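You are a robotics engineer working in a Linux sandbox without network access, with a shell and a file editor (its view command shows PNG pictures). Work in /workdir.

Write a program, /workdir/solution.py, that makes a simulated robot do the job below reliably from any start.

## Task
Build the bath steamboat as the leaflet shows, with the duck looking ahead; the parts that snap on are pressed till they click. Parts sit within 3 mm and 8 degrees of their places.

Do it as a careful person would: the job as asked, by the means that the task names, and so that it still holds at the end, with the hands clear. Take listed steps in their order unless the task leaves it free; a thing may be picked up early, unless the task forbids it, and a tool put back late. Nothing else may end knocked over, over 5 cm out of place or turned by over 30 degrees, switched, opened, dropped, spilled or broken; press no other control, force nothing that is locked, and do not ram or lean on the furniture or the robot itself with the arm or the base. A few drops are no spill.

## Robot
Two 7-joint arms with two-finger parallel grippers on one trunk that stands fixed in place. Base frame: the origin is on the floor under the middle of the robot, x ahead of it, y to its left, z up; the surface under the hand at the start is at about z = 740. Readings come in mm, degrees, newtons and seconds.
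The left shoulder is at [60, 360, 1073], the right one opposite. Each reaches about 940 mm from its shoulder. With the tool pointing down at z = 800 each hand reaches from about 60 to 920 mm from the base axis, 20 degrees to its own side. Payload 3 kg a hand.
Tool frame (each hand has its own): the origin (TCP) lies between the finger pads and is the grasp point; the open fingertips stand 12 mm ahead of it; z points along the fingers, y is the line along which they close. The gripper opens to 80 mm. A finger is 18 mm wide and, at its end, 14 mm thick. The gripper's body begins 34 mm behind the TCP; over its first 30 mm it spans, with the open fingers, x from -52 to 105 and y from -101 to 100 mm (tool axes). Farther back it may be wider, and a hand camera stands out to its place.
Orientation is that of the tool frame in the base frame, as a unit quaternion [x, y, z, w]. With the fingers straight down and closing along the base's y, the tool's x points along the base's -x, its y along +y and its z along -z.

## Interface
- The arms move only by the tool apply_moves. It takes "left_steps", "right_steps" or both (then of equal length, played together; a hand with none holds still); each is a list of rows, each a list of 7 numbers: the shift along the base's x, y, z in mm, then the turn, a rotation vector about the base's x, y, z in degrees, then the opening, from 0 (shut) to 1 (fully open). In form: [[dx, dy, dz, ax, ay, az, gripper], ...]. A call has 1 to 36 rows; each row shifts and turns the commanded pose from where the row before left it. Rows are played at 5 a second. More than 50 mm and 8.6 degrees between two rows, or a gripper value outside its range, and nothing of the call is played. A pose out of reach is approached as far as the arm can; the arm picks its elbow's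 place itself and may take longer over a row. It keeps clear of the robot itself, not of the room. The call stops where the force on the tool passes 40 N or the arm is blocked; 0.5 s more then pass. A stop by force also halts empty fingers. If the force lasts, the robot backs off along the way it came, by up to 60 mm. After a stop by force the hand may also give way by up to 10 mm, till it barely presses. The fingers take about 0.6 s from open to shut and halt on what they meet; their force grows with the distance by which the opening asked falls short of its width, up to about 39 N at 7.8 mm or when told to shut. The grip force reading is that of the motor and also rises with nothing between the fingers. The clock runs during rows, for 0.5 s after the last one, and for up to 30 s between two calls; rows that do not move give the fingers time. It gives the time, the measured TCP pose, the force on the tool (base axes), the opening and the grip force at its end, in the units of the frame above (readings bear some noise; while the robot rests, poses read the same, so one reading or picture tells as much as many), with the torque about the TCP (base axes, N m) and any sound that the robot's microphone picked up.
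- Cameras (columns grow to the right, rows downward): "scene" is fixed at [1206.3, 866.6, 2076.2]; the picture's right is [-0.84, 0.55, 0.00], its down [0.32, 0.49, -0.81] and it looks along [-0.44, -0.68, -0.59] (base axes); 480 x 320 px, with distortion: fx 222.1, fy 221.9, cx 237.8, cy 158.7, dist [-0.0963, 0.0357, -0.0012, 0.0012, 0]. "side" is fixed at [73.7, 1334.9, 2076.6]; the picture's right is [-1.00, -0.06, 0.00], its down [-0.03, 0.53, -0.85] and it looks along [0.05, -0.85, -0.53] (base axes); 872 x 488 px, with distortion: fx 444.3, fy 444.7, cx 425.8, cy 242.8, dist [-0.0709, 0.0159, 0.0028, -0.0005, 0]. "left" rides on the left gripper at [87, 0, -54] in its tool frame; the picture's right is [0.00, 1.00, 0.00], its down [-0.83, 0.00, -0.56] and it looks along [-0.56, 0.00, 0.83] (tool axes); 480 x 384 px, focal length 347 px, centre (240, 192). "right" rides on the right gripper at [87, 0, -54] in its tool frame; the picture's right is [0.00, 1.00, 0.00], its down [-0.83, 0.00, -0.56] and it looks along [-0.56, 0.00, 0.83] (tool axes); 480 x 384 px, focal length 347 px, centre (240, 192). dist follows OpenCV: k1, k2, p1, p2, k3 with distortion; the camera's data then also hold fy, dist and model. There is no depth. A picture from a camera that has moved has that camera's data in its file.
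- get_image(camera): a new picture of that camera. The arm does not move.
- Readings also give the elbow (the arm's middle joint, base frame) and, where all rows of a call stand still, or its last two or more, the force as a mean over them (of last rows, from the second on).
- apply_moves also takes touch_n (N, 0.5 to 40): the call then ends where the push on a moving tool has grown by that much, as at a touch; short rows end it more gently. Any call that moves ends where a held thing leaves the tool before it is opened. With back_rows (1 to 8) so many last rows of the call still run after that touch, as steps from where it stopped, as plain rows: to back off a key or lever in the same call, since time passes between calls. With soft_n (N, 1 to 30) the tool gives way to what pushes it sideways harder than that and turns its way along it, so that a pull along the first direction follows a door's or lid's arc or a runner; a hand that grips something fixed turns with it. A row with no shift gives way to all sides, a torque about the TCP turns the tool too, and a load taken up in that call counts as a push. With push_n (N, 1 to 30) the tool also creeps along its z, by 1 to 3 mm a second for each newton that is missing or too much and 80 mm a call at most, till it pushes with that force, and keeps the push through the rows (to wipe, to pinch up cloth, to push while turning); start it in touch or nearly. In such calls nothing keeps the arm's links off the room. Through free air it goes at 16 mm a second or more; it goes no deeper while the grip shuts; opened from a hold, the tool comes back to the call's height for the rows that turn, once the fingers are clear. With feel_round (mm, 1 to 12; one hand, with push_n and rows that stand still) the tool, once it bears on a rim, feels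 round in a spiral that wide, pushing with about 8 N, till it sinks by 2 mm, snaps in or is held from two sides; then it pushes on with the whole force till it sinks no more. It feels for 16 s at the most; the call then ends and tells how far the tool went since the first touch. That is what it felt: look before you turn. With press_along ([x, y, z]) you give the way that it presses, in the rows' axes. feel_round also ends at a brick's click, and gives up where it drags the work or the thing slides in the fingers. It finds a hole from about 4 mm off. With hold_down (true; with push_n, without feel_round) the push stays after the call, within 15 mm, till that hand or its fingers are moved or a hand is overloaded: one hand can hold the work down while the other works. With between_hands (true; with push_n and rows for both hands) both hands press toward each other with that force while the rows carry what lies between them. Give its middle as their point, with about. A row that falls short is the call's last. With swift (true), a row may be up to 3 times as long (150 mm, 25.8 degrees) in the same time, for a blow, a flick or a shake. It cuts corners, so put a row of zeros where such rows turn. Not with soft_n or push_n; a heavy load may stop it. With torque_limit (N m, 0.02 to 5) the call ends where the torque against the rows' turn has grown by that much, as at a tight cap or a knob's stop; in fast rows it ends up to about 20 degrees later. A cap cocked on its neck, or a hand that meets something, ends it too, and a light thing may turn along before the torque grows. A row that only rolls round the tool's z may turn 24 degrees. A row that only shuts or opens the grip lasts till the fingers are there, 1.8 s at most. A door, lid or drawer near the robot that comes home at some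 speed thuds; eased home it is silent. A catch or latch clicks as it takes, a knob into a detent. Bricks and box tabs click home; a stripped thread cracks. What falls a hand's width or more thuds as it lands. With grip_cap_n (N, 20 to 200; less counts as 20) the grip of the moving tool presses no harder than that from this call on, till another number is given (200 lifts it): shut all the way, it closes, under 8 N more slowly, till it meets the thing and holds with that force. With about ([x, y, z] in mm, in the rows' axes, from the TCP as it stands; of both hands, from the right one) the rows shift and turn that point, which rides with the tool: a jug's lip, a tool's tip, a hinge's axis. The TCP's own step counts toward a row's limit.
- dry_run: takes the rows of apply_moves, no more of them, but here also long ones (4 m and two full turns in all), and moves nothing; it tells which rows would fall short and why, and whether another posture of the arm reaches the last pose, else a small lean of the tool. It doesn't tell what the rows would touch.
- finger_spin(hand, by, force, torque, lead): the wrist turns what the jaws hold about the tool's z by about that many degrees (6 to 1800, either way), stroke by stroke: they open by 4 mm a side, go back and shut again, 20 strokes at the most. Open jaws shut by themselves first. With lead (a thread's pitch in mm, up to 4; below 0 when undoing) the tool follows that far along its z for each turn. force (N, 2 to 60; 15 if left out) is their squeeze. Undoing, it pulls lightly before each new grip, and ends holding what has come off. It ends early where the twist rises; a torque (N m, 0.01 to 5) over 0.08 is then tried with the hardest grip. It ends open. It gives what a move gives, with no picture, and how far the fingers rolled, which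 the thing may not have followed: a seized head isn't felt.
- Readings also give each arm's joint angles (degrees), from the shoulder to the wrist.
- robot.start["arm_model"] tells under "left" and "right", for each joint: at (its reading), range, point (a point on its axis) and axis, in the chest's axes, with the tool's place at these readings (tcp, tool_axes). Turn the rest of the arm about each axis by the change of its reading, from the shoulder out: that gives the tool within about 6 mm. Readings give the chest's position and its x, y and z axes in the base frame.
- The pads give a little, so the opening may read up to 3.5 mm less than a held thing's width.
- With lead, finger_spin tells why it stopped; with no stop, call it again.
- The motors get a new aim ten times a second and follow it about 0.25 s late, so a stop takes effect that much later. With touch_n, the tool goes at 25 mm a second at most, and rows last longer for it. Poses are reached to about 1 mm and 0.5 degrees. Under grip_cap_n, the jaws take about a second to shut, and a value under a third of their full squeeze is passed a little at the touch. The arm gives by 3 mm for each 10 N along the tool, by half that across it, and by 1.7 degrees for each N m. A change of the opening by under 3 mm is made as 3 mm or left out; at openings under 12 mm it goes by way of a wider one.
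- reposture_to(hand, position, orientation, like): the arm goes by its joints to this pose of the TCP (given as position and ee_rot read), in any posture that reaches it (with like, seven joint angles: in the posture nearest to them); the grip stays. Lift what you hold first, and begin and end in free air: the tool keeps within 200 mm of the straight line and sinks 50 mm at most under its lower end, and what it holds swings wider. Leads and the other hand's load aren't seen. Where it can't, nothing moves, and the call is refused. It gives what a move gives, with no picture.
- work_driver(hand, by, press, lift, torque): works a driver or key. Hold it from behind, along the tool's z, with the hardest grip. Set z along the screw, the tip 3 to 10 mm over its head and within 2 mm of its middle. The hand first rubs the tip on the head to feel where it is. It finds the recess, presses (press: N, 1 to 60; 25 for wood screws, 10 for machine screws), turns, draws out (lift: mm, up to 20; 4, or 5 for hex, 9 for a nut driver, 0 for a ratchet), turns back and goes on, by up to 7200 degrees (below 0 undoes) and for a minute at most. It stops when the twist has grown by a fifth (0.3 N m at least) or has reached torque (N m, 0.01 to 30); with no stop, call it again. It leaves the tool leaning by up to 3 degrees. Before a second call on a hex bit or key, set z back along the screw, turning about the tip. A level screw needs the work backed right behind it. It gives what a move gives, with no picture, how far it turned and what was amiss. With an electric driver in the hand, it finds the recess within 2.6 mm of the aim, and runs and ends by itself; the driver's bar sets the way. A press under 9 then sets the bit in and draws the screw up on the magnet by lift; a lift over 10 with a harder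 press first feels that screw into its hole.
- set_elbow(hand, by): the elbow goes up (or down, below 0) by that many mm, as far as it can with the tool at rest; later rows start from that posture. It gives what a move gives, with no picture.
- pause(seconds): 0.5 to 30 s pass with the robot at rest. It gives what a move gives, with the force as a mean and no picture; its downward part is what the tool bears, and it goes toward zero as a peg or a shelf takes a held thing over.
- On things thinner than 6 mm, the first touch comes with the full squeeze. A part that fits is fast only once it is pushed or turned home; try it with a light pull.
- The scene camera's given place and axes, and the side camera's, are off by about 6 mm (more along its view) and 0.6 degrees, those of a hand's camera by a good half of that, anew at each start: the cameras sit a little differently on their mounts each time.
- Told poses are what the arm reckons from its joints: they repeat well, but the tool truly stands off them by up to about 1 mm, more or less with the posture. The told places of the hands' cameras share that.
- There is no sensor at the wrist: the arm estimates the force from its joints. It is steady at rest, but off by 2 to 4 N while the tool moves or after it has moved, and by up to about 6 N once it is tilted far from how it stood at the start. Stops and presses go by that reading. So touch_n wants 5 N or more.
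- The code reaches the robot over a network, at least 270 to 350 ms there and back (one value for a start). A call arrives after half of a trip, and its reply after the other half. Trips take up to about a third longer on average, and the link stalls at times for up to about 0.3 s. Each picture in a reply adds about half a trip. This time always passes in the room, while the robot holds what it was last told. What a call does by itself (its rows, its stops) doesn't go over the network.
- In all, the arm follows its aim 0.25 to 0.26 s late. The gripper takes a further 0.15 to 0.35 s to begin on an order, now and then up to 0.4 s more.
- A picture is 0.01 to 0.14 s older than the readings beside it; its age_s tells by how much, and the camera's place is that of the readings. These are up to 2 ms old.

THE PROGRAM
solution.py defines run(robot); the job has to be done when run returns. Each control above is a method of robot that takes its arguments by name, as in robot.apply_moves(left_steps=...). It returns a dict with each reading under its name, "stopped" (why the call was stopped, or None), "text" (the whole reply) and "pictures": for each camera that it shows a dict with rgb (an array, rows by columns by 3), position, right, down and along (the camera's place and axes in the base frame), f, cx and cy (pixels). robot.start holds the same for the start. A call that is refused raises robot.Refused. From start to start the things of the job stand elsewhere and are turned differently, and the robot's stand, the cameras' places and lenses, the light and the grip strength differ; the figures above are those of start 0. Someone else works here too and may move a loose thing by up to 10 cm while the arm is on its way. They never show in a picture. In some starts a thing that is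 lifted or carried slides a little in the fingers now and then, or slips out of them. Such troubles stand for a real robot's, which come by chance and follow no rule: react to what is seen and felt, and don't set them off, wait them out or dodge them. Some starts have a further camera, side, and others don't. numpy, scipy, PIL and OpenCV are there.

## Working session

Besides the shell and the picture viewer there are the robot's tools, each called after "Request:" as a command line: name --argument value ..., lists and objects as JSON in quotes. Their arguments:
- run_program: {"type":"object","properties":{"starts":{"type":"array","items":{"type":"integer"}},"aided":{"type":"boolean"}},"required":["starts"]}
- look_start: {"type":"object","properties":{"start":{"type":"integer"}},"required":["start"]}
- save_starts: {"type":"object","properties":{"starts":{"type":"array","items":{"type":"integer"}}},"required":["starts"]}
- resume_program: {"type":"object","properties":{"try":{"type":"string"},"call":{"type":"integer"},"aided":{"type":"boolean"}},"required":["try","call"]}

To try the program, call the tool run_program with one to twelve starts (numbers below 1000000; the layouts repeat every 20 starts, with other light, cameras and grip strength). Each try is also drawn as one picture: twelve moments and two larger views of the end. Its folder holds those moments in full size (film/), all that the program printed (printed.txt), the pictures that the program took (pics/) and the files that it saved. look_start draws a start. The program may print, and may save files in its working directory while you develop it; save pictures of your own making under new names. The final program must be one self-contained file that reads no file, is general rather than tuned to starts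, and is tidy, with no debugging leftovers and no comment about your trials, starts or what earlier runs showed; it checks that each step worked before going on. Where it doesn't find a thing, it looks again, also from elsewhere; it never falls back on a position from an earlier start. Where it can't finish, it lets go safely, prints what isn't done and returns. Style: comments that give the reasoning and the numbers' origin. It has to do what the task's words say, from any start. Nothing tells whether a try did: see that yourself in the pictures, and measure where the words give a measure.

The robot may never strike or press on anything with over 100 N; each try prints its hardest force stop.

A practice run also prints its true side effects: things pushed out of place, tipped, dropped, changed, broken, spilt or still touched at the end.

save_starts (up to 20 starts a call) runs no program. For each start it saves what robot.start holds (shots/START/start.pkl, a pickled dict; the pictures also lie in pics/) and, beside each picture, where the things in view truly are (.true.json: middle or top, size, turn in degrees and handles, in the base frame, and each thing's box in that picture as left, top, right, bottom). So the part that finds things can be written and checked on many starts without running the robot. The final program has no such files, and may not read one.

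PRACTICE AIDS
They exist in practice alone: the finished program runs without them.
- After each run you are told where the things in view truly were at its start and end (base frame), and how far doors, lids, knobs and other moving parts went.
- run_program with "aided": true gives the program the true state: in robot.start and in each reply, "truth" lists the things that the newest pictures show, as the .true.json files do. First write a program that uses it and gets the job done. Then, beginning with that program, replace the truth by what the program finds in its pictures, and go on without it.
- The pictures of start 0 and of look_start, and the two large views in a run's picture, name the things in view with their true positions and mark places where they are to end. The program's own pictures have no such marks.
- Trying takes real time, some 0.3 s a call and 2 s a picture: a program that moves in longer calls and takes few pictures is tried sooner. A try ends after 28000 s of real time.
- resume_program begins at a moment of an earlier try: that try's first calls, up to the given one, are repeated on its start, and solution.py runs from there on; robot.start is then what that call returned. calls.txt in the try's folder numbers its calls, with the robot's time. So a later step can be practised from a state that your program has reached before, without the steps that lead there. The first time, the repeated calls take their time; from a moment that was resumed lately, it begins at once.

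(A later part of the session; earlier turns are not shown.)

```bash
cd /workdir && cat src/g_job.py
```

```text
# ======================================================================================
# The job
# ======================================================================================

TOUCH = 8.0                   # N that count as a touch; the reading is off by up to 4 N in motion
NUDGE = 13.0                  # N that bring a part over the chamfer of its seat
PRESS = 32.0                  # N; push fits take up to about 25, and the robot stops by itself at 40
GIVE = 0.55                   # mm by which the aim has to run ahead of the tool for each N of push
SNAP = 1.2                    # a part that snaps on rests this far above its seat till it is pressed
CRAMPED = 8.0                 # a part that costs more than this to take is first stroked to a better place


class Job(Scene):

    def __init__(self, robot):
        super().__init__(robot)
        self.failed = collections.defaultdict(list)          # for each part, the legs that have gone wrong
        self.lay = {}                                        # for each part, how it lay when it was last taken

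    def planner_for(self, arm, *goals):
        """A planner for the part that this arm holds."""
        T = pose(arm.tool[:3, 3], self.lay[arm.part][:3, :3])
        return Planner(self.room(), self.arms, arm.part, T, *goals or [[T]])

    # ---- Taking and leaving ----

    def approach(self, arm, goal, within=2.5):
        """The last stretch to a grip, in a straight line and ready to stop at a touch."""
        before = goal @ shift(z=-14)
        arm.must(arm.go(before, step=12, touch_n=TOUCH + 4))
        arm.settle(before)
        stopped = arm.go(goal, step=3, touch_n=TOUCH, rest=1)
        log('approach', difference(arm.tool, goal), stopped)
        if gap(arm.tool, goal)[0] > within:
            raise Trouble('the fingers meet something on their way to the part')

    def close(self, arm, part, grip, T):
        """Shuts the fingers on a part that is at T."""
        arm.set_opening(0)
        width = arm.read('grip_width')
        log('close', width, grip.width)
        if not max(grip.width - 4.5, 1.5) < width < grip.width + 3:
            raise Trouble(f'the fingers have closed to {width:.0f} mm, not on the {part.name}')
        # Closing brings the part to the middle and squares it, but does not move it along the pads.
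        off = (inv(T @ grip.start) @ arm.tool)[:3, 3] * (X + Z)
        arm.part, arm.grip = part, as_grips(grip)[0]
        arm.grip.pose = grip.pose @ shift(*off)
        self.places.pop(part, None)

    def let_go(self, arm, opening, back=BACK):
        arm.part = None
        arm.set_opening(opening)
        slowly = arm.tool @ shift(z=-12)
        arm.must(arm.play([*line(arm.tool, slowly, 4), *line(slowly, arm.tool @ shift(z=-back), 15)], rest=1))

    def make_room(self, part):
        """Strokes a part out of a tight or far place. Gives whether there was a way to."""
        self.inspect(part)
        strokes = Strokes(self.room(part), self.arms, part, self.places[part])
        arm, stroke = strokes.arm, strokes.best()
        log('stroke', part, stroke and np.r_[stroke[:2], stroke[2][:3, 3], stroke[3][:3, 3] - stroke[2][:3, 3], angle_between(stroke[2][:3, 2], -Z), stroke.drags])
        if stroke is None:
            return False
        _, arm.opening, start, end, drags = stroke
        way = (end - start)[:3, 3]
        self.fly(arm, start @ shift(z=-BACK))
        self.approach(arm, start, within=10)
        pressed = shift(z=-6 * GIVE * drags) @ arm.tool
        self.lose(part, apply(self.places[part], part.middle) + way / 2)
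        arm.play([pressed, *line(pressed, shift(*way) @ pressed, 4)], touch_n=2 * TOUCH)
        clear = shift(*6 * Z - 3 * unit(way)) @ arm.tool
        arm.must(arm.play([clear, *line(clear, clear @ shift(z=-BACK), 15)]))
        self.find(part)
        return True

    def plan_pick(self, part, goals):
        for strokes_left in range(4, -1, -1):
            planner = Planner(self.room(part), self.arms, part, self.places[part], *goals())
            leg = planner.first_leg(self.failed[part])
            log('plan', part, leg, self.places[part])
            if leg.arm and planner.taking < CRAMPED or part is HULL or not (strokes_left and self.make_room(part)):
                break
        if leg.arm is None:
            raise Trouble(f'no way is seen to take the {part.name}')
        return leg

    def pick(self, part, goals):
        """Takes a part from where it lies. Gives the leg that this begins."""
        def cost_now():
            coming = as_grips(leg.grip)
            coming.pose, coming.width = coming.start, coming.span
            return self.room(part).costs([arm], self.places[part][None], coming).min()

        # The plan is made anew till a look from just above the grip bears it out.
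        for _ in range(6):
            leg = self.plan_pick(part, goals)
            arm = leg.arm
            planned, hover = cost_now(), self.places[part] @ leg.grip.start @ shift(z=-BACK)
            arm.opening = min(leg.grip.span + 30, WIDEST)
            self.fly(arm, hover)
            if self.track(part, arm.look()):
                goal = self.places[part] @ leg.grip.start
                if cost_now() < planned + 1.5 and max(gap(goal @ shift(z=-BACK), hover)) < 15:
                    break
        else:
            raise Trouble(f'the {part.name} does not stay where it is seen')
        arm.set_opening(self.room(part).finger_costs(goal[None], np.array([leg.grip.span]))[1][0])
        arm.must(arm.go(goal @ shift(z=-BACK)))
        # From here on the part may get pushed; if the grip fails, it is looked for anew and taken otherwise.
        T = self.lay[part] = self.places[part]
        self.failed[part].append(leg)
        self.lose(part)
        self.approach(arm, goal)
        self.close(arm, part, leg.grip, T)
        self.failed[part].pop()
        # The part still lies on the same side, so one view tells where it has been pushed, and whether it has squared.
        view, twist = arm.look(), gap(leg.grip.start, leg.grip.pose)[1]
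        squared, pushed = view.tool @ inv(arm.grip.pose), 0.7 + twist / 10
        guesses = [nudge(squared, share * difference(T, squared)) for share in (0, 0.5, 1)[:1 + 2 * (twist > 3)]]
        arm.grip.pose = self.in_hand(arm, view, guesses, [pushed, pushed, 0.2, 0.4, 0.4, 2 * pushed], np.eye(4))[1]
        slowly = shift(z=15) @ arm.tool
        arm.must(arm.play([*line(arm.tool, slowly, 4), *line(slowly, shift(z=40) @ arm.tool, 12)], rest=1))
        self.follow_held(arm, arm.look())
        return leg

    def hand_over(self, giver, planner, grip):
        """Passes the held part to the other hand, which takes it with this grip. Gives that hand's arm."""
        part, taker = giver.part, self.other(giver)
        self.fly(giver, planner.meeting(giver, giver.grip.pose, grip.pose) @ giver.grip.pose)
        first = giver.look()
        self.follow_held(giver, first)
        T = giver.tool @ inv(giver.grip.pose)
        taker.opening = min(grip.width + 2 * HAND_GAP + 20, WIDEST)
        self.fly(taker, T @ grip.pose @ shift(z=-BACK - 100))
        for back in (BACK, 28):
            taker.must(taker.go(T @ grip.pose @ shift(z=-back), step=20, rest=1))
            view = taker.look()
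            T, edges = fit(part, T, [view, first], near(T, [3, 3, 3, 4, 4, 4]), CLOSE, first.screens)
            log('hand', part, T, giver.tool @ inv(giver.grip.pose), edges, 0, view=view, others=first.screens)
            if back == BACK:
                taker.set_opening(grip.width + 2 * HAND_GAP)
            elif edges[0] < 0.4:
                raise Trouble(f'the {part.name} does not sit in the fingers as it was taken')
        self.approach(taker, T @ grip.pose)
        self.close(taker, part, grip, T)
        self.let_go(giver, giver.grip.width + 2 * HAND_GAP, BACK + 100)
        self.park(giver)
        view = taker.look()
        taker.grip.pose = self.in_hand(taker, view, [view.tool @ inv(taker.grip.pose)], [0.5, 0.5, 0.5, 2, 1, 2], view.tool)[1]
        return taker

    def put_down(self, arm, T):
        """Lays the held part down at T, by touch."""
        part = arm.part
        self.fly(arm, shift(z=45) @ T @ arm.grip.pose)
        self.follow_held(arm, arm.look())
        goal = T @ arm.grip.pose
        if not arm.go(shift(z=10) @ goal, step=10, touch_n=TOUCH + 4):
            arm.settle(shift(z=10) @ goal)
            arm.go(shift(z=-1.5) @ goal, step=2, touch_n=6, rest=1)
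        T = arm.tool @ inv(arm.grip.pose)
        log('put', part, difference(arm.tool, goal))
        opening = self.room().finger_costs(arm.tool[None], np.array([arm.grip.width]))[1][0]
        self.set_boat(T) if part is HULL else self.set_loose(part, T, [])
        self.let_go(arm, opening)
        self.track(part, arm.look())

    # ---- Putting a part on ----

    def seat_seen(self, part, view):
        """Where a part belongs, going by the boat and more closely by the part that it goes onto."""
        if not self.follow_boat(view):
            self.seek(HULL, [view])
            raise Trouble('the boat is not where it was')
        host = STEPS[part].host
        T = self.places[host]
        if host is not HULL:
            T, edges = fit(host, T, [view], near(T, [0.7, 0.7, 0.2, 0.2, 0.2, 1.5]), CLOSE[2:], self.screens(host))
            log('host', host, T, self.places[host], edges, 0, view=view, others=self.screens(host))
        return T @ inv(host.seat) @ part.seat

    def clicks_missing(self):
        """How many of the built parts that snap on are not clicked home: a pop tells that one has sprung off."""
        return sum(STEPS[part].snaps for part in self.built) - self.link.heard['snap'] + self.link.heard['pop']

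    def line_up(self, arm, seat, height, aside=(0, 0)):
        """Looks at the held part and its seat, and brings it to so high above going in. Gives the seat's pose."""
        part, view = arm.part, arm.look()
        self.follow_held(arm, view)
        seat = part.twin_near(self.seat_seen(part, view), seat)
        goal = seat @ arm.grip.pose
        if np.isinf(self.room().finger_costs(shift(z=3) @ goal[None], np.array([arm.grip.width]))[0][0]):
            raise Trouble(f'the {part.name} has slid too far in the fingers')
        over = shift(*aside, STEPS[part].depth + height) @ goal
        arm.must(arm.go(over, step=8, touch_n=TOUCH + 4))
        arm.settle(over, within=0.5)
        return seat

    def put_on(self, arm, seat):
        """Brings the held part to its seat and, if it is one that snaps, presses it home."""
        part, step = arm.part, STEPS[arm.part]
        self.fly(arm, shift(z=step.depth + 35) @ seat @ arm.grip.pose)
        seat = self.line_up(arm, seat, 12)
        snaps_before = self.link.heard['snap']
        # A part that comes down on a rim is lifted and tried again, in the end a little aside.
        for aside in [(0, 0), (0, 0), (1.5, 0), (-1.5, 0), (0, 1.5), (0, -1.5)]:
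            seat = self.line_up(arm, seat, 3, aside)
            level = (seat @ arm.grip.pose)[2, 3]
            if self.push_in(arm, level, step) or self.link.heard['snap'] > snaps_before:
                break
            arm.must(arm.go(shift(z=level + step.depth + 12 - arm.tool[2, 3]) @ arm.tool, step=4, rest=1))
        else:
            raise Trouble(f'the {part.name} does not go in')
        opening = self.room().finger_costs(shift(z=1) @ arm.tool[None], np.array([arm.grip.width]))[1][0]
        self.set_loose(part, seat, [])
        if step.snaps and self.link.heard['snap'] > snaps_before:
            self.built.append(part)
        self.let_go(arm, opening)
        self.check_seated(part, arm.look())

    def push_in(self, arm, level, step):
        """Lowers the tool to this level and pushes as hard as the held part needs. Gives whether that has gone in."""
        def left():
            return arm.tool[2, 3] - level

        def force():
            if self.clicks_missing() < 0 or not step.snaps and left() < 2.5:
                return -np.inf
            return PRESS if step.snaps and left() < step.depth - 1.8 else NUDGE
        arm.go(shift(z=-left() - step.snaps) @ arm.tool, step=2, touch_n=TOUCH if step.snaps else 6, rest=1)
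        log('peck', arm.part, round(left(), 1), arm.read('wrist_force'))
        arm.bear_down(force, level - 6)
        log('press', arm.part, round(left(), 1), arm.read('wrist_force'), left() < 3 + SNAP * step.snaps, self.clicks_missing())
        return left() < 3 + SNAP * step.snaps

    def check_seated(self, part, view):
        """Counts a part as built if it has clicked or is seen in its seat, else takes it for loose."""
        def sits(within, turned, doubt):
            """Along its line of sight, a view leaves the part's place in doubt by so many mm."""
            T, edges = fit(part, seat, views, near(seat, [2, 2, 2, 3, 3, 8]), CLOSE, self.screens(part))
            log('seated', part, T, seat, edges, 0, view=views[0], others=self.screens(part))
            off, sight = T[:3, 3] - seat[:3, 3], unit(T[:3, 3] - view.camera[:3, 3])
            off -= sight * np.clip(off @ sight, -doubt, doubt)
            self.set_loose(part, T, views) if edges.max() > 0.45 else self.lose(part, seat[:3, 3])
            return part in self.places and np.linalg.norm(off) < within and gap(part.twin_near(T, seat), seat)[1] < turned

        self.follow_boat(view)
        views, seat = [view], part.twin_near(self.places[HULL] @ part.seat, self.places[part])
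        if not sits(2, 5, doubt=3) and part not in self.built:
            self.places[part] = seat
            views += self.look_at([view.arm], apply(seat, part.middle), 190, FROM_ASIDE)
            if not sits(2.5 + 2 * STEPS[part].snaps, 7, doubt=1):
                raise Trouble(f'the {part.name} does not sit right')
        self.built += [part] * (part not in self.built)
        self.set_boat(self.places[HULL])

    def press_top(self, part):
        """Presses on top of a part that is on the boat, with the fingertips."""
        room, T = self.room(part), self.places[part]
        top = apply(T, [*HOLDS[part][0].point[:2], part.corners[:, 2].max()])
        tools = np.array([shift(*top + 15 * Z) @ turn(Z, yaw) @ DOWN for yaw in range(0, 360, 15)])
        # The tips are set 8 mm apart, so that they bear on the walls of the open wheelhouse.
        costs = room.palm_costs(tools) + room.finger_costs(tools, np.full(len(tools), 4))[0]
        costs = [costs + room.arm_costs(arm, tools) for arm in self.arms]
        if np.isfinite(costs).any():
            which, k = np.unravel_index(np.argmin(costs), np.shape(costs))
            arm, above = self.arms[which], tools[k] @ shift(z=-BACK)
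            arm.opening = 8
            self.fly(arm, above)
            self.approach(arm, tools[k])
            arm.go(shift(z=-16) @ arm.tool, step=2, touch_n=TOUCH, rest=1)
            arm.bear_down(lambda: PRESS if self.clicks_missing() > 0 else -np.inf, arm.tool[2, 3] - 6)
            log('top', part, difference(arm.tool, tools[k]), self.clicks_missing())
            arm.must(arm.go(above, step=10, rest=1))

    def mend(self):
        """While a click is missing, presses the boat's topmost parts, and with them those that they stand on."""
        snapped = [part for part in self.built if STEPS[part].snaps]
        for part in snapped[::-1]:
            if self.clicks_missing() > 0 and all(STEPS[other].host is not part for other in snapped):
                self.check_boat()
                self.press_top(part)
        if self.clicks_missing() > 0:
            raise Trouble('a part on the boat has not clicked home')

    # ---- The whole ----

    def bring(self, part, goals):
        """Takes a part to one of the goals, with as many changes of grip as that needs."""
        for _ in range(6):
            if part not in self.places:
                self.find(part)
            first = self.pick(part, goals)
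            arm, grip = first.arm, first.grip
            for _ in range(3):
                planner = self.planner_for(arm, *goals())
                leg = planner.held_leg(arm, grip)
                log('plan', part, leg, arm.tool @ inv(arm.grip.pose))
                if leg.kind != 'hand':
                    break
                arm, grip = self.hand_over(arm, planner, leg.goal), leg.goal
            if leg.kind != 'home' and first.kind != 'table':
                self.failed[part].append(first)
            if leg.kind == 'home':
                return self.put_down(arm, shift(z=1) @ leg.goal) if part is HULL else self.put_on(arm, leg.goal)
            if leg.kind != 'table':
                raise Trouble(f'the {part.name} is held awkwardly')
            self.put_down(arm, leg.goal)
        raise Trouble(f'no good grip on the {part.name} is found')

    def free_hands(self):
        """Draws the hands out of whatever they are at, and lays down what they hold."""
        self.link.call('pause', seconds=1)
        for arm in self.arms:
            if arm.has_lost_part:
                self.lose(arm.part, arm.tool[:3, 3])
                arm.part = None
        for arm in self.arms:
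            other = self.other(arm)
            beside_other = gap(arm.tool, other.tool)[0] < 150
            if (other.part or not arm.part) and (beside_other or self.room().clearance(arm.tool[None])[0] < 0):
                width = arm.read('grip_width')
                self.let_go(arm, width + 2 * HAND_GAP * (arm.opening < width - 2), BACK + 100 * beside_other)
        for arm in self.arms:
            if arm.part:
                arm.must(arm.go(shift(z=30) @ arm.tool, step=6, rest=1))
                self.put_down(arm, self.planner_for(arm).aside(arm))

    def insist(self, step, *arguments, tries=8):
        """Tries a step till it works. After a mishap the hands are freed and the boat is looked at anew."""
        for attempt in range(tries):
            try:
                if attempt and self.table:
                    self.free_hands()
                    self.check_boat()
                return step(*arguments)
            except Trouble as trouble:
                print(f'Mishap: {trouble}.')
                log('TROUBLE', str(trouble))
        raise Trouble(f'{tries} tries have failed')

    def check_boat(self):
        if HULL not in self.places:
            self.places[HULL] = shift(*self.lost[HULL][:2], TABLE)
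            self.find(HULL)
        for view in self.look_at(self.arms, apply(self.places[HULL], HULL.middle), 280, FROM_ABOVE):
            self.track(HULL, view)

    def berth(self):
        """Moves the hull to where it is easier to work on, if that is worth the risk."""
        room = self.room(HULL)
        spots, costs, stay = berths(room, self.arms, self.places)
        if Planner(room, self.arms, HULL, self.places[HULL], spots, costs).first_leg(self.failed[HULL]).cost < stay:
            self.bring(HULL, lambda: (spots, costs))

    def add(self, part):
        if part not in self.built:
            self.bring(part, lambda: (self.places[HULL] @ part.seat @ part.twins,))
        self.mend()

    def recheck(self, part):
        """Looks once more at a part that only lies in its seat, and puts it back if it has been knocked."""
        if part in self.built:
            for view in self.look_at(self.arms, apply(self.places[part], part.middle), 190, FROM_ASIDE):
                self.built.remove(part)
                self.check_seated(part, view)
        self.add(part)

    def build(self):
        self.insist(self.open_eyes, tries=3)
        log('state', self)
        self.insist(self.berth)
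        for part in STEPS:
            log('state', self)
            self.insist(self.add, part)
        for part in (WHEEL, MAST):
            log('state', self)
            self.insist(self.recheck, part)

    def withdraw(self):
        self.free_hands()
        for arm in self.arms:
            self.park(arm)


def run(robot):
    job = Job(robot)
    try:
        job.build()
        print('The boat is built.')
    except Trouble as trouble:
        print(f'Giving up: {trouble}. Not done:', ', '.join(part.name for part in STEPS if part not in job.built) or 'a click')
    try:
        job.insist(job.withdraw, tries=3)
    except Trouble:
        print('The hands could not be drawn clear.')
```

```bash
cd /workdir && cat src/f_scene.py src/d_arm.py
```

```text
# ======================================================================================
# Keeping track of where everything is
# ======================================================================================

CLEAR = 28.0                  # air under the hand and its load while it travels
CLOSE = (6, 4, 2.5, 1.5, 1)   # the reaches of a fit to a thing whose place is known to a few mm
# The big and plain parts are looked for first, so that they can't be taken for the small ones.
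SEARCH_ORDER = [DECK, CABIN, WHEEL, MOTOR, DUCK, HOUSE, ROOF, RING, *STACKS, WINDER, BALLAST, MAST]
# Rounds of looks over one arm's half of the table: the camera's x, its ys, its height and its lean outward.
SURVEYS = [(690, (490, 290, 90), 400, 7), (720, (580, 410, 240, 70), 330, 12), (560, (500, 300, 100), 330, 25)]
CAMERA_LEAN = 34              # the camera looks this far off the tool's z
# How a hand may be turned to look at something, best first: yaw from the arm's bearing, and pitch.
FROM_ABOVE = [(0, -25), (90, -30), (-90, -30), (0, -10), (150, -45), (0, 10), (0, 25)]
FROM_ASIDE = [(90, 0), (-70, 0), (45, 10), (-40, 20), (0, 30)]


def aimed(target, yaw, pitch, distance):
    """The tool's pose from which its camera has the target in mid-picture."""
    R = turn(Z, yaw) @ turn(Y, -pitch) @ DOWN
    return shift(*(target - apply(R @ CAMERA, distance * Z))) @ R


class Scene:
    """The arms, the table and the places of the parts, with the looks that keep these up to date."""

    def __init__(self, robot):
        self.link = Link(robot)
        self.arms = [Arm(self.link, side) for side in ('left', 'right')]
        self.table = None
        self.places = {}            # of all parts but those that are held or lost
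        self.sights = {}            # for each loose part, views that show it as it lies now
        self.lost = {}              # for each lost part, where it was last
        self.built = []

    def things(self, *without):
        return [(part, T) for part, T in self.places.items() if part not in without]

    def screens(self, *without):
        """All that may hide a part, but for the fingers of the hand that looks."""
        held = [(arm.part, arm.tool @ inv(arm.grip.pose)) for arm in self.arms if arm.part not in (None, *without)]
        return self.table.trays + self.things(*without) + held

    def room(self, *without):
        return Room(self.table, self.things(*without))

    def other(self, arm):
        return self.arms[self.arms[0] is arm]

    def floor(self, points):
        """The height of what a loose part would lie on at these points: table, tray or boat."""
        if self.boat_heights is None:
            self.boat_heights = np.zeros(FINE.size)
            raise_heights(self.boat_heights, Boat(*self.built), self.places[HULL])
        return np.maximum(self.table.floor(points), self.boat_heights[FINE.index(points)])

    def set_boat(self, T):
        self.places.update({part: T @ part.seat for part in (HULL, *self.built)})
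        self.boat_heights = None

    def set_loose(self, part, T, views):
        corners = apply(T, part.corners)
        self.places[part] = shift(z=max(0, (self.table.floor(corners) - corners[:, 2]).max())) @ T
        self.sights[part] = [view for view in views if off_centre(view, apply(T, part.middle)) < 0.85][:4]

    # ---- Getting about ----

    def park(self, arm):
        """Beside the robot, where the other arm never comes."""
        goal = shift(420, 540 * np.sign(arm.chain.shoulder[1]), TABLE + 280) @ DOWN
        if gap(arm.tool, goal)[0] > 20:
            self.travel(arm, goal)

    def fly(self, arm, goal):
        if not self.other(arm).part:
            self.park(self.other(arm))
        self.travel(arm, goal)

    def travel(self, arm, goal):
        """Takes the hand to a pose in free air: straight up, across above everything, and straight down."""
        arm.raise_elbow()
        joints = arm.chain.solve(goal[None])[0][0]
        way = arm.way_to(goal, joints)
        if self.table:
            load = apply(inv(arm.grip.pose), arm.part.skin(10)) if arm.part else np.zeros((0, 3))
            needed = way[:, 2, 3] + CLEAR - self.room().clearance(way, load)
            # No dips on the way, and some lead, since the arm cuts corners.
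            needed = cv2.dilate(needed[:, None], np.ones((5, 1)))[:, 0]
            arch = np.minimum(np.maximum.accumulate(needed), np.maximum.accumulate(needed[::-1])[::-1])
            way[:, 2, 3] = np.maximum(way[:, 2, 3], arch)
        step = 25 if arm.part else 40
        rows = [*line(arm.tool, way[0], step), way[0], *paced(way, step), way[-1], *line(way[-1], goal, step)]
        arm.must(arm.play(rows, rest=1))
        if max(gap(arm.tool, goal)) > 5:             # the arm's own choice of elbow has led it into a limit
            arm.go(shift(z=60) @ arm.tool)
            arm.reposture(shift(z=60) @ way[-1], joints)
        arm.settle(goal, within=2)

    def look_at(self, arms, target, distance, aims):
        """A view of the target by the first of the aims (yaw from the arm's bearing, pitch) that is easy to reach."""
        room, choices = self.room(), []
        for arm in arms:
            bearing = heading(target - arm.chain.shoulder)
            inward = np.sign(arm.chain.shoulder[1])
            tools = np.array([aimed(target, bearing + inward * yaw, pitch, distance) for yaw, pitch in aims])
            tools[:, 2, 3] += np.maximum(CLEAR - room.clearance(tools), 0)
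            costs = room.arm_costs(arm, tools) + 0.5 * np.arange(len(aims))
            choices.append((costs.min(), arm, tools[costs.argmin()]))
        cost, arm, tool = min(choices, key=lambda choice: choice[0])
        if np.isinf(cost):
            return []
        arm.opening = arm.opening if arm.part else WIDEST
        self.fly(arm, tool)
        return [arm.look()]

    # ---- Looking for things ----

    def survey(self, x, ys, height, lean):
        views = []
        for arm, side in zip(self.arms, BOTH):
            arm.opening = arm.opening if arm.part else WIDEST
            for y in ys:
                R = turn(Y, -lean) @ turn(Z, 90 * side) @ turn(Y, CAMERA_LEAN) @ DOWN
                tool = shift(x, y * side, TABLE + height) @ R @ shift(*-CAMERA[:3, 3])
                if arm.chain.solve(tool[None])[1][0] < 1:
                    self.fly(arm, tool)
                    views.append(arm.look())
            if arm.wood is None:
                arm.wood = wood_colour([view for view in views if view.arm is arm])
        return views

    def open_eyes(self):
        """Finds the hull, sets both cameras true on it, and finds all the rest."""
        views = []
        for survey in SURVEYS:
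            views += self.survey(*survey)
            hull = search(HULL, views, [], lambda points: np.full(len(points), TABLE), lambda point: True)
            if hull is not None:
                break
        else:
            raise Trouble('the hull is not to be seen')
        self.table = Table(views, hull)
        self.set_boat(hull)
        for arm in self.arms[::-1]:
            # Views from three sides tell an error of the camera's mount from an error of the hull's place.
            own = [view for yaw in (-80, 0, 90) for view in self.look_at(
                [arm], apply(hull, HULL.middle), 260, [(yaw, 0), (yaw, 15), (yaw, -15), (yaw / 2, 15), (yaw / 2, 30)])]
            own += [view for view in views if view.arm is arm and off_centre(view, hull[:3, 3]) < 1]
            hull = fit(HULL, hull, own, near(hull, [20, 20, 3, 0.5, 0.5, 10]), (8, 8, 5, 3, 2, 1.5, 1.5), arm=arm)[0]
            arm.level = shift(z=TABLE - hull[2, 3])
            hull = arm.level @ hull
        self.table = Table(views, hull)
        self.set_boat(hull)
        for part in SEARCH_ORDER:
            self.seek(part, views, fallen=False)
        for part in SEARCH_ORDER:
            if part not in self.places:
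                self.find(part, views)

    def seek(self, part, views, fallen=True):
        if part is HULL:
            T = search(Boat(*self.built), views, self.screens(HULL, *self.built), self.table.floor, self.table.holds)
            if T is not None:
                self.set_boat(T)
        else:
            T = search(part, views, self.screens(part), self.floor, self.table.holds, fallen)
            if T is not None:
                self.set_loose(part, T, views)
        return T is not None

    def outlooks(self, spot):
        """Ever wider sets of new views: first round the spot where a thing was last, then of the whole table."""
        if spot is not None:
            for aims, distance in ((FROM_ABOVE, 280), (FROM_ASIDE, 330)):
                yield self.look_at(self.arms, spot * (X + Y) + TABLE * Z, distance, aims)
        for survey in SURVEYS:
            yield self.survey(*survey)

    def lose(self, part, spot=None):
        self.lost[part] = apply(self.places[part], part.middle) if spot is None else spot
        if part is not HULL:
            self.places.pop(part, None)

    def find(self, part, views=()):
        """Looks for a part that is not where it was thought to be."""
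        if part in self.places:
            self.lose(part)
        for views in itertools.chain([views], self.outlooks(self.lost.get(part))):
            if views and self.seek(part, views):
                log('found', part, self.places[part][:3, 3], self.places[part][2, :3], len(views))
                return
        raise Trouble(f'the {part.name} is not to be seen')

    # ---- Following things whose place is about known ----

    def follow(self, part, view):
        """Brings a loose part's place up to date with a new view. Gives whether it is still there."""
        self.table.follow_trays(view, self.things())
        T0, views, others = self.places[part], [view, *self.sights[part]], self.screens(part)
        T, edges = fit(part, T0, views, resting(T0, part, self.floor), CLOSE, others)
        if edges[0] < 0.55:                          # it may have been nudged since the older views were taken
            spot = apply(T0, part.middle)
            T0 = search(part, [view], others, self.floor, lambda point: np.linalg.norm(point - spot) < 30)
            nudged = T0 is not None and fit(part, T0, [view], resting(T0, part, self.floor), CLOSE[3:], others)
            if nudged and nudged[1][0] > edges[0] + 0.1:
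                (T, edges), views = nudged, [view]
        matched = Evidence(view, part, others).weigh(T)[1]
        log('follow', part, T, self.places[part], edges, matched, view=view, others=others)
        if edges[0] + matched / 3 > 0.62:            # glare may take the colour, or shade the edges
            self.set_loose(part, T, views)
            return True
        return False

    def inspect(self, part):
        """A close look at a loose part from above."""
        for view in self.look_at(self.arms, apply(self.places[part], part.middle), 190, FROM_ABOVE):
            self.track(part, view)

    def track(self, part, view):
        """Follows a loose part or the boat, and looks for it if it is gone. Gives whether it was still there."""
        there = self.follow_boat(view) if part is HULL else self.follow(part, view)
        if not there:
            self.find(part, [view])
        return there

    def follow_boat(self, view):
        """The same for the boat."""
        boat, others, T = Boat(*self.built), self.screens(HULL, *self.built), self.places[HULL]
        upright = shift(*T[:2, 3], TABLE) @ turn(Z, heading(T[:3, 0]))
        for reaches in (CLOSE[1:], (14, 10, 8, *CLOSE)):
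            T, edges = fit(boat, upright, [view], near(upright, [10, 10, 0.7, 0.3, 0.3, 6]), reaches, others)
            log('boat', boat, T, upright, edges, 0, view=view, others=others)
            if edges[0] > 0.45:
                self.set_boat(T)
                return True
        return False

    def in_hand(self, arm, view, guesses, doubt, frame, reaches=CLOSE[1:]):
        """Fits the held part from each of these poses. Gives the best score and the grip's pose that goes with it."""
        other = self.other(arm)
        others = [(fingers(round(float(other.read('grip_width')))), other.tool)]
        T, edges = max((fit(arm.part, T0, [view], near(T0, doubt, frame), reaches, others) for T0 in guesses),
                       key=lambda found: found[1][0])
        log('held', arm.part, T, view.tool @ inv(arm.grip.pose), edges, 0, view=view, others=others)
        return edges[0], inv(T) @ view.tool

    def follow_held(self, arm, view):
        """Sees if the part has slid in the fingers.

        One view from so near tells depth and pitch badly, so the pose that was measured when the
        part was taken is kept unless another one suits the picture far better."""
        stays, _ = self.in_hand(arm, view, [view.tool @ inv(arm.grip.pose)], [0.3] * 6, view.tool, reaches=(1.5, 1))
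        if stays < 0.55:
            down = unit(-view.tool[2, :3] * (X + Z))
            guesses = [view.tool @ shift(*slid * down) @ turn(Y, angle) @ inv(arm.grip.pose)
                       for slid in (0, 4, 8, 12) for angle in (0, -10, 10)]
            score, grip = self.in_hand(arm, view, guesses, [1.5, 0.5, 1.5, 1, 3, 1], view.tool)
            if score > stays + 0.15:
                log('SLID', difference(inv(grip), inv(arm.grip.pose)))
                arm.grip.pose = grip
# ======================================================================================
# The arms: kinematics and moves
# ======================================================================================

DOWN = pose(axes=np.diag([-1.0, 1.0, -1.0]))       # fingers down, camera toward the robot
WIDEST = 80.0                                      # the gripper's full opening


class Trouble(Exception):
    """A step has not worked out; whoever catches this looks again and tries anew."""


class Chain:
    """An arm's joints, from the model that the robot gives."""

    def __init__(self, model, chest):
        self.at = np.array(model['at'])
        self.low, self.high = np.array(model['range']).T
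        self.axes, self.points = unit(model['axis']), apply(chest, model['point'])
        self.tool = chest @ pose(model['tcp'], Rotation.from_matrix(np.array(model['tool_axes']).T).as_matrix())
        self.cross = np.array([np.cross(np.eye(3), axis) for axis in self.axes])
        self.shoulder = self.points[0]

    def forward(self, joints):
        """For rows of joint angles: the tool's poses, and each joint's axis and a point on it."""
        angle = np.radians(joints - self.at)[..., None, None]
        turns = np.eye(3) + np.sin(angle) * self.cross + (1 - np.cos(angle)) * (self.cross @ self.cross)
        R, p = np.eye(3), np.zeros(3)
        axes, points = np.zeros((2, len(joints), 7, 3))
        for j in range(7):
            axes[:, j], points[:, j] = R @ self.axes[j], R @ self.points[j] + p
            R = R @ turns[:, j]
            p = points[:, j] - R @ self.points[j]
        T = np.tile(np.eye(4), (len(joints), 1, 1))
        T[:, :3, :3], T[:, :3, 3] = R @ self.tool[:3, :3], R @ self.tool[:3, 3] + p
        return T, axes, points

    def solve(self, goals, rounds=25):
        """Joint angles with the elbow up for each of the goals, and the miss (mm) that is left.

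        Damped least squares. The last joint turns freely here; room() tells if it is in range."""
        joints = np.tile([0.0, 30, 0, 100, 0, 50, 0], (len(goals), 1))
        joints[:, 0] = self.axes[0, 2] * heading((goals[:, :3, 3] - self.shoulder).T)
        T, axes, _ = self.forward(joints)
        joints[:, 6] = np.degrees(np.arctan2((np.cross(T[:, :3, 1], goals[:, :3, 1]) * axes[:, 6]).sum(1),
                                             (T[:, :3, 1] * goals[:, :3, 1]).sum(1)))
        lever = 200                                  # mm that a radian of the tool's turn counts for
        for _ in range(rounds):
            T, axes, points = self.forward(joints)
            twist = np.radians(rotvec(goals[:, :3, :3] @ T[:, :3, :3].transpose(0, 2, 1)))
            miss = np.c_[goals[:, :3, 3] - T[:, :3, 3], lever * twist]
            size = np.linalg.norm(miss, axis=1)
            if size.max() < 0.1:
                break
            J = np.concatenate([np.cross(axes, T[:, None, :3, 3] - points), lever * axes], axis=2)
            damping = (20 + 0.1 * size ** 2)[:, None, None] * np.eye(6)
            step = np.degrees(J @ np.linalg.solve(J.transpose(0, 2, 1) @ J + damping, miss[..., None]))[..., 0]
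            joints += step / np.maximum(1, abs(step).max(1, keepdims=True) / 25)
            joints[:, :6] = np.clip(joints[:, :6], self.low[:6], self.high[:6])
        middle = (self.low[6] + self.high[6]) / 2
        joints[:, 6] = (joints[:, 6] - middle + 180) % 360 - 180 + middle
        return joints, size

    def room(self, joints):
        """Degrees that the tightest joint has left to its limit."""
        return np.minimum(joints - self.low, self.high - joints).min(-1)


class Link:
    """The robot, with its latest readings and a count of the sounds that it has heard."""

    def __init__(self, robot):
        self.robot, self.reading, self.heard = robot, robot.start, collections.Counter()

    def call(self, control, **arguments):
        try:
            reply = getattr(self.robot, control)(**arguments)
        except self.robot.Refused as refusal:
            raise Trouble(f'refused: {refusal}') from None
        self.reading = {**self.reading, **reply}
        self.heard.update(str(reply.get('heard') or '').replace(',', ' ').split())
        return reply


class Arm:
    """One arm with its gripper and camera."""

    def __init__(self, link, side):
        self.link, self.side = link, side
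        chest = pose(link.reading['chest position'], np.transpose(link.reading['chest axes']))
        self.chain = Chain(link.reading['arm_model'][side], chest)
        self.opening = WIDEST
        self.part = self.grip = None                 # what the hand holds, and how
        self.mount = np.eye(4)                       # the camera's true pose in its told frame
        self.level = np.eye(4)                       # the shift by which this arm sees the table at TABLE
        self.wood = None                             # the table's colour to this camera
        # The tool's told place and the camera's disagree by about a millimetre. All that is
        # seen is in the camera's terms, so the tool's readings are brought into these.
        self.offsets = []

    def read(self, name):
        return np.array(self.link.reading[f'{self.side}_{name}'], float)

    @property
    def offset(self):
        return np.median(self.offsets[-5:] or [np.zeros(3)], axis=0) + self.level[:3, 3]

    @property
    def tool(self):
        return pose(self.read('position') + self.offset, Rotation.from_quat(self.read('ee_rot')).as_matrix())

    @property
    def has_lost_part(self):
        """The thinnest hold is 3 mm, and reads 2.7."""
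        return bool(self.part) and self.read('grip_width') < 1.5

    def look(self):
        view = View(self.link.call('get_image', camera=self.side)['pictures'][self.side], self, self.read('grip_width'))
        self.offsets.append((view.told @ inv(CAMERA))[:3, 3] - self.read('position'))
        return view

    def play(self, way, rest=0, **options):
        """Goes through the poses, one a row, and stands for `rest` rows. Gives why it stopped, if so."""
        way = [self.tool, *way]
        steps = [difference(b, a) for a, b in zip(way, way[1:])] + [np.zeros(6)] * rest
        rows = [[*map(float, step), self.opening / WIDEST] for step in steps]
        for first in range(0, len(rows), 36):
            stopped = self.link.call('apply_moves', **{self.side + '_steps': rows[first:first + 36]}, **options)['stopped']
            if self.has_lost_part:
                raise Trouble(f'the {self.part.name} has slipped out of the fingers')
            if stopped:
                return stopped
        return None

    @staticmethod
    def must(stopped):
        if stopped:
            raise Trouble(stopped)

    def go(self, goal, step=30, **options):
        """In a straight line, by `step` mm a row."""
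        return self.play(line(self.tool, goal, step), **options)

    def settle(self, goal, within=0.6):
        """Closes in on a goal nearby. The joints stick by about 0.5 mm, so this is tried thrice at most."""
        for _ in range(3):
            distance, angle = gap(self.tool, goal)
            if distance < within and angle < within:
                return
            self.must(self.go(goal, step=15, rest=1))
        if max(gap(self.tool, goal)) > 2.5:
            raise Trouble('the arm falls short of its goal')

    def bear_down(self, force, lowest):
        """Pushes down on what the hand touches till the force is force(), or the tool is at its lowest; then eases off.

        The aim goes on by 2 mm a call, which adds about 4 N. A sudden push would spring other joints of the boat."""
        top, aimed_by = self.tool[2, 3], 0
        while self.read('wrist_force')[2] < force() and self.tool[2, 3] > lowest and aimed_by < top - self.tool[2, 3] + 26:
            aimed_by += 2
            if self.play([shift(z=-2) @ self.tool], rest=1):
                return                               # after a stop the aim is where the tool is
        if aimed_by:
            self.go(shift(z=max(aimed_by - (top - self.tool[2, 3]) - 1, 0)) @ self.tool, step=4)

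    def set_opening(self, width):
        self.opening = float(np.clip(width, 0, WIDEST))
        return self.play([], rest=1)

    def raise_elbow(self):
        """Left to itself, the elbow sags sideways move by move till the shoulder runs into its limits."""
        elbow_axis = self.chain.forward(self.read('joint angles')[None])[1][0, 3]
        if abs(angle_between(elbow_axis, Z) - 90) > 22:
            self.link.call('set_elbow', hand=self.side, by=200)

    def reposture(self, goal, joints):
        self.link.call('reposture_to', hand=self.side, position=(goal[:3, 3] - self.offset).tolist(),
                       orientation=Rotation.from_matrix(goal[:3, :3]).as_quat().tolist(), like=joints.tolist())

    def way_to(self, goal, joints):
        """A straight way to the goal, on which the hand turns as it would if the joints went
        straight to theirs. The shortest turn could wind the wrist into its limit."""
        start, now = self.tool, self.read('joint angles')
        part = np.linspace(0, 1, 2 + int(max(gap(start, goal)[0] / 15, abs(joints - now).max() / 4)))
        way = self.chain.forward(now + part[:, None] * (joints - now))[0]
        early, late = difference(start, way[0]), difference(goal, way[-1])
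        way = np.array([nudge(T, (1 - t) * early + t * late) for T, t in zip(way, part)])
        way[:, :3, 3] = start[:3, 3] + part[:, None] * (goal[:3, 3] - start[:3, 3])
        return way


def line(start, goal, step):
    """Poses from start (left out) to goal, `step` mm or 8 degrees apart at most (a row may turn 8.6)."""
    distance, angle = gap(start, goal)
    count = int(max(distance / step, angle / 8)) + 1
    return [nudge(start, difference(goal, start) * (k + 1) / count) for k in range(count)]


def paced(way, step=40):
    """Thins out a close-set way (its start is left out) to rows of `step` mm or 8 degrees."""
    way = [way[0]] + [T for a, b in zip(way, way[1:]) for T in line(a, b, step / 8)]
    rows, last = [], way[0]
    for T, following in zip(way[1:], way[2:]):
        distance, angle = gap(last, following)
        if distance > step or angle > 8.3:
            rows.append(last := T)
    return rows + [way[-1]]
```

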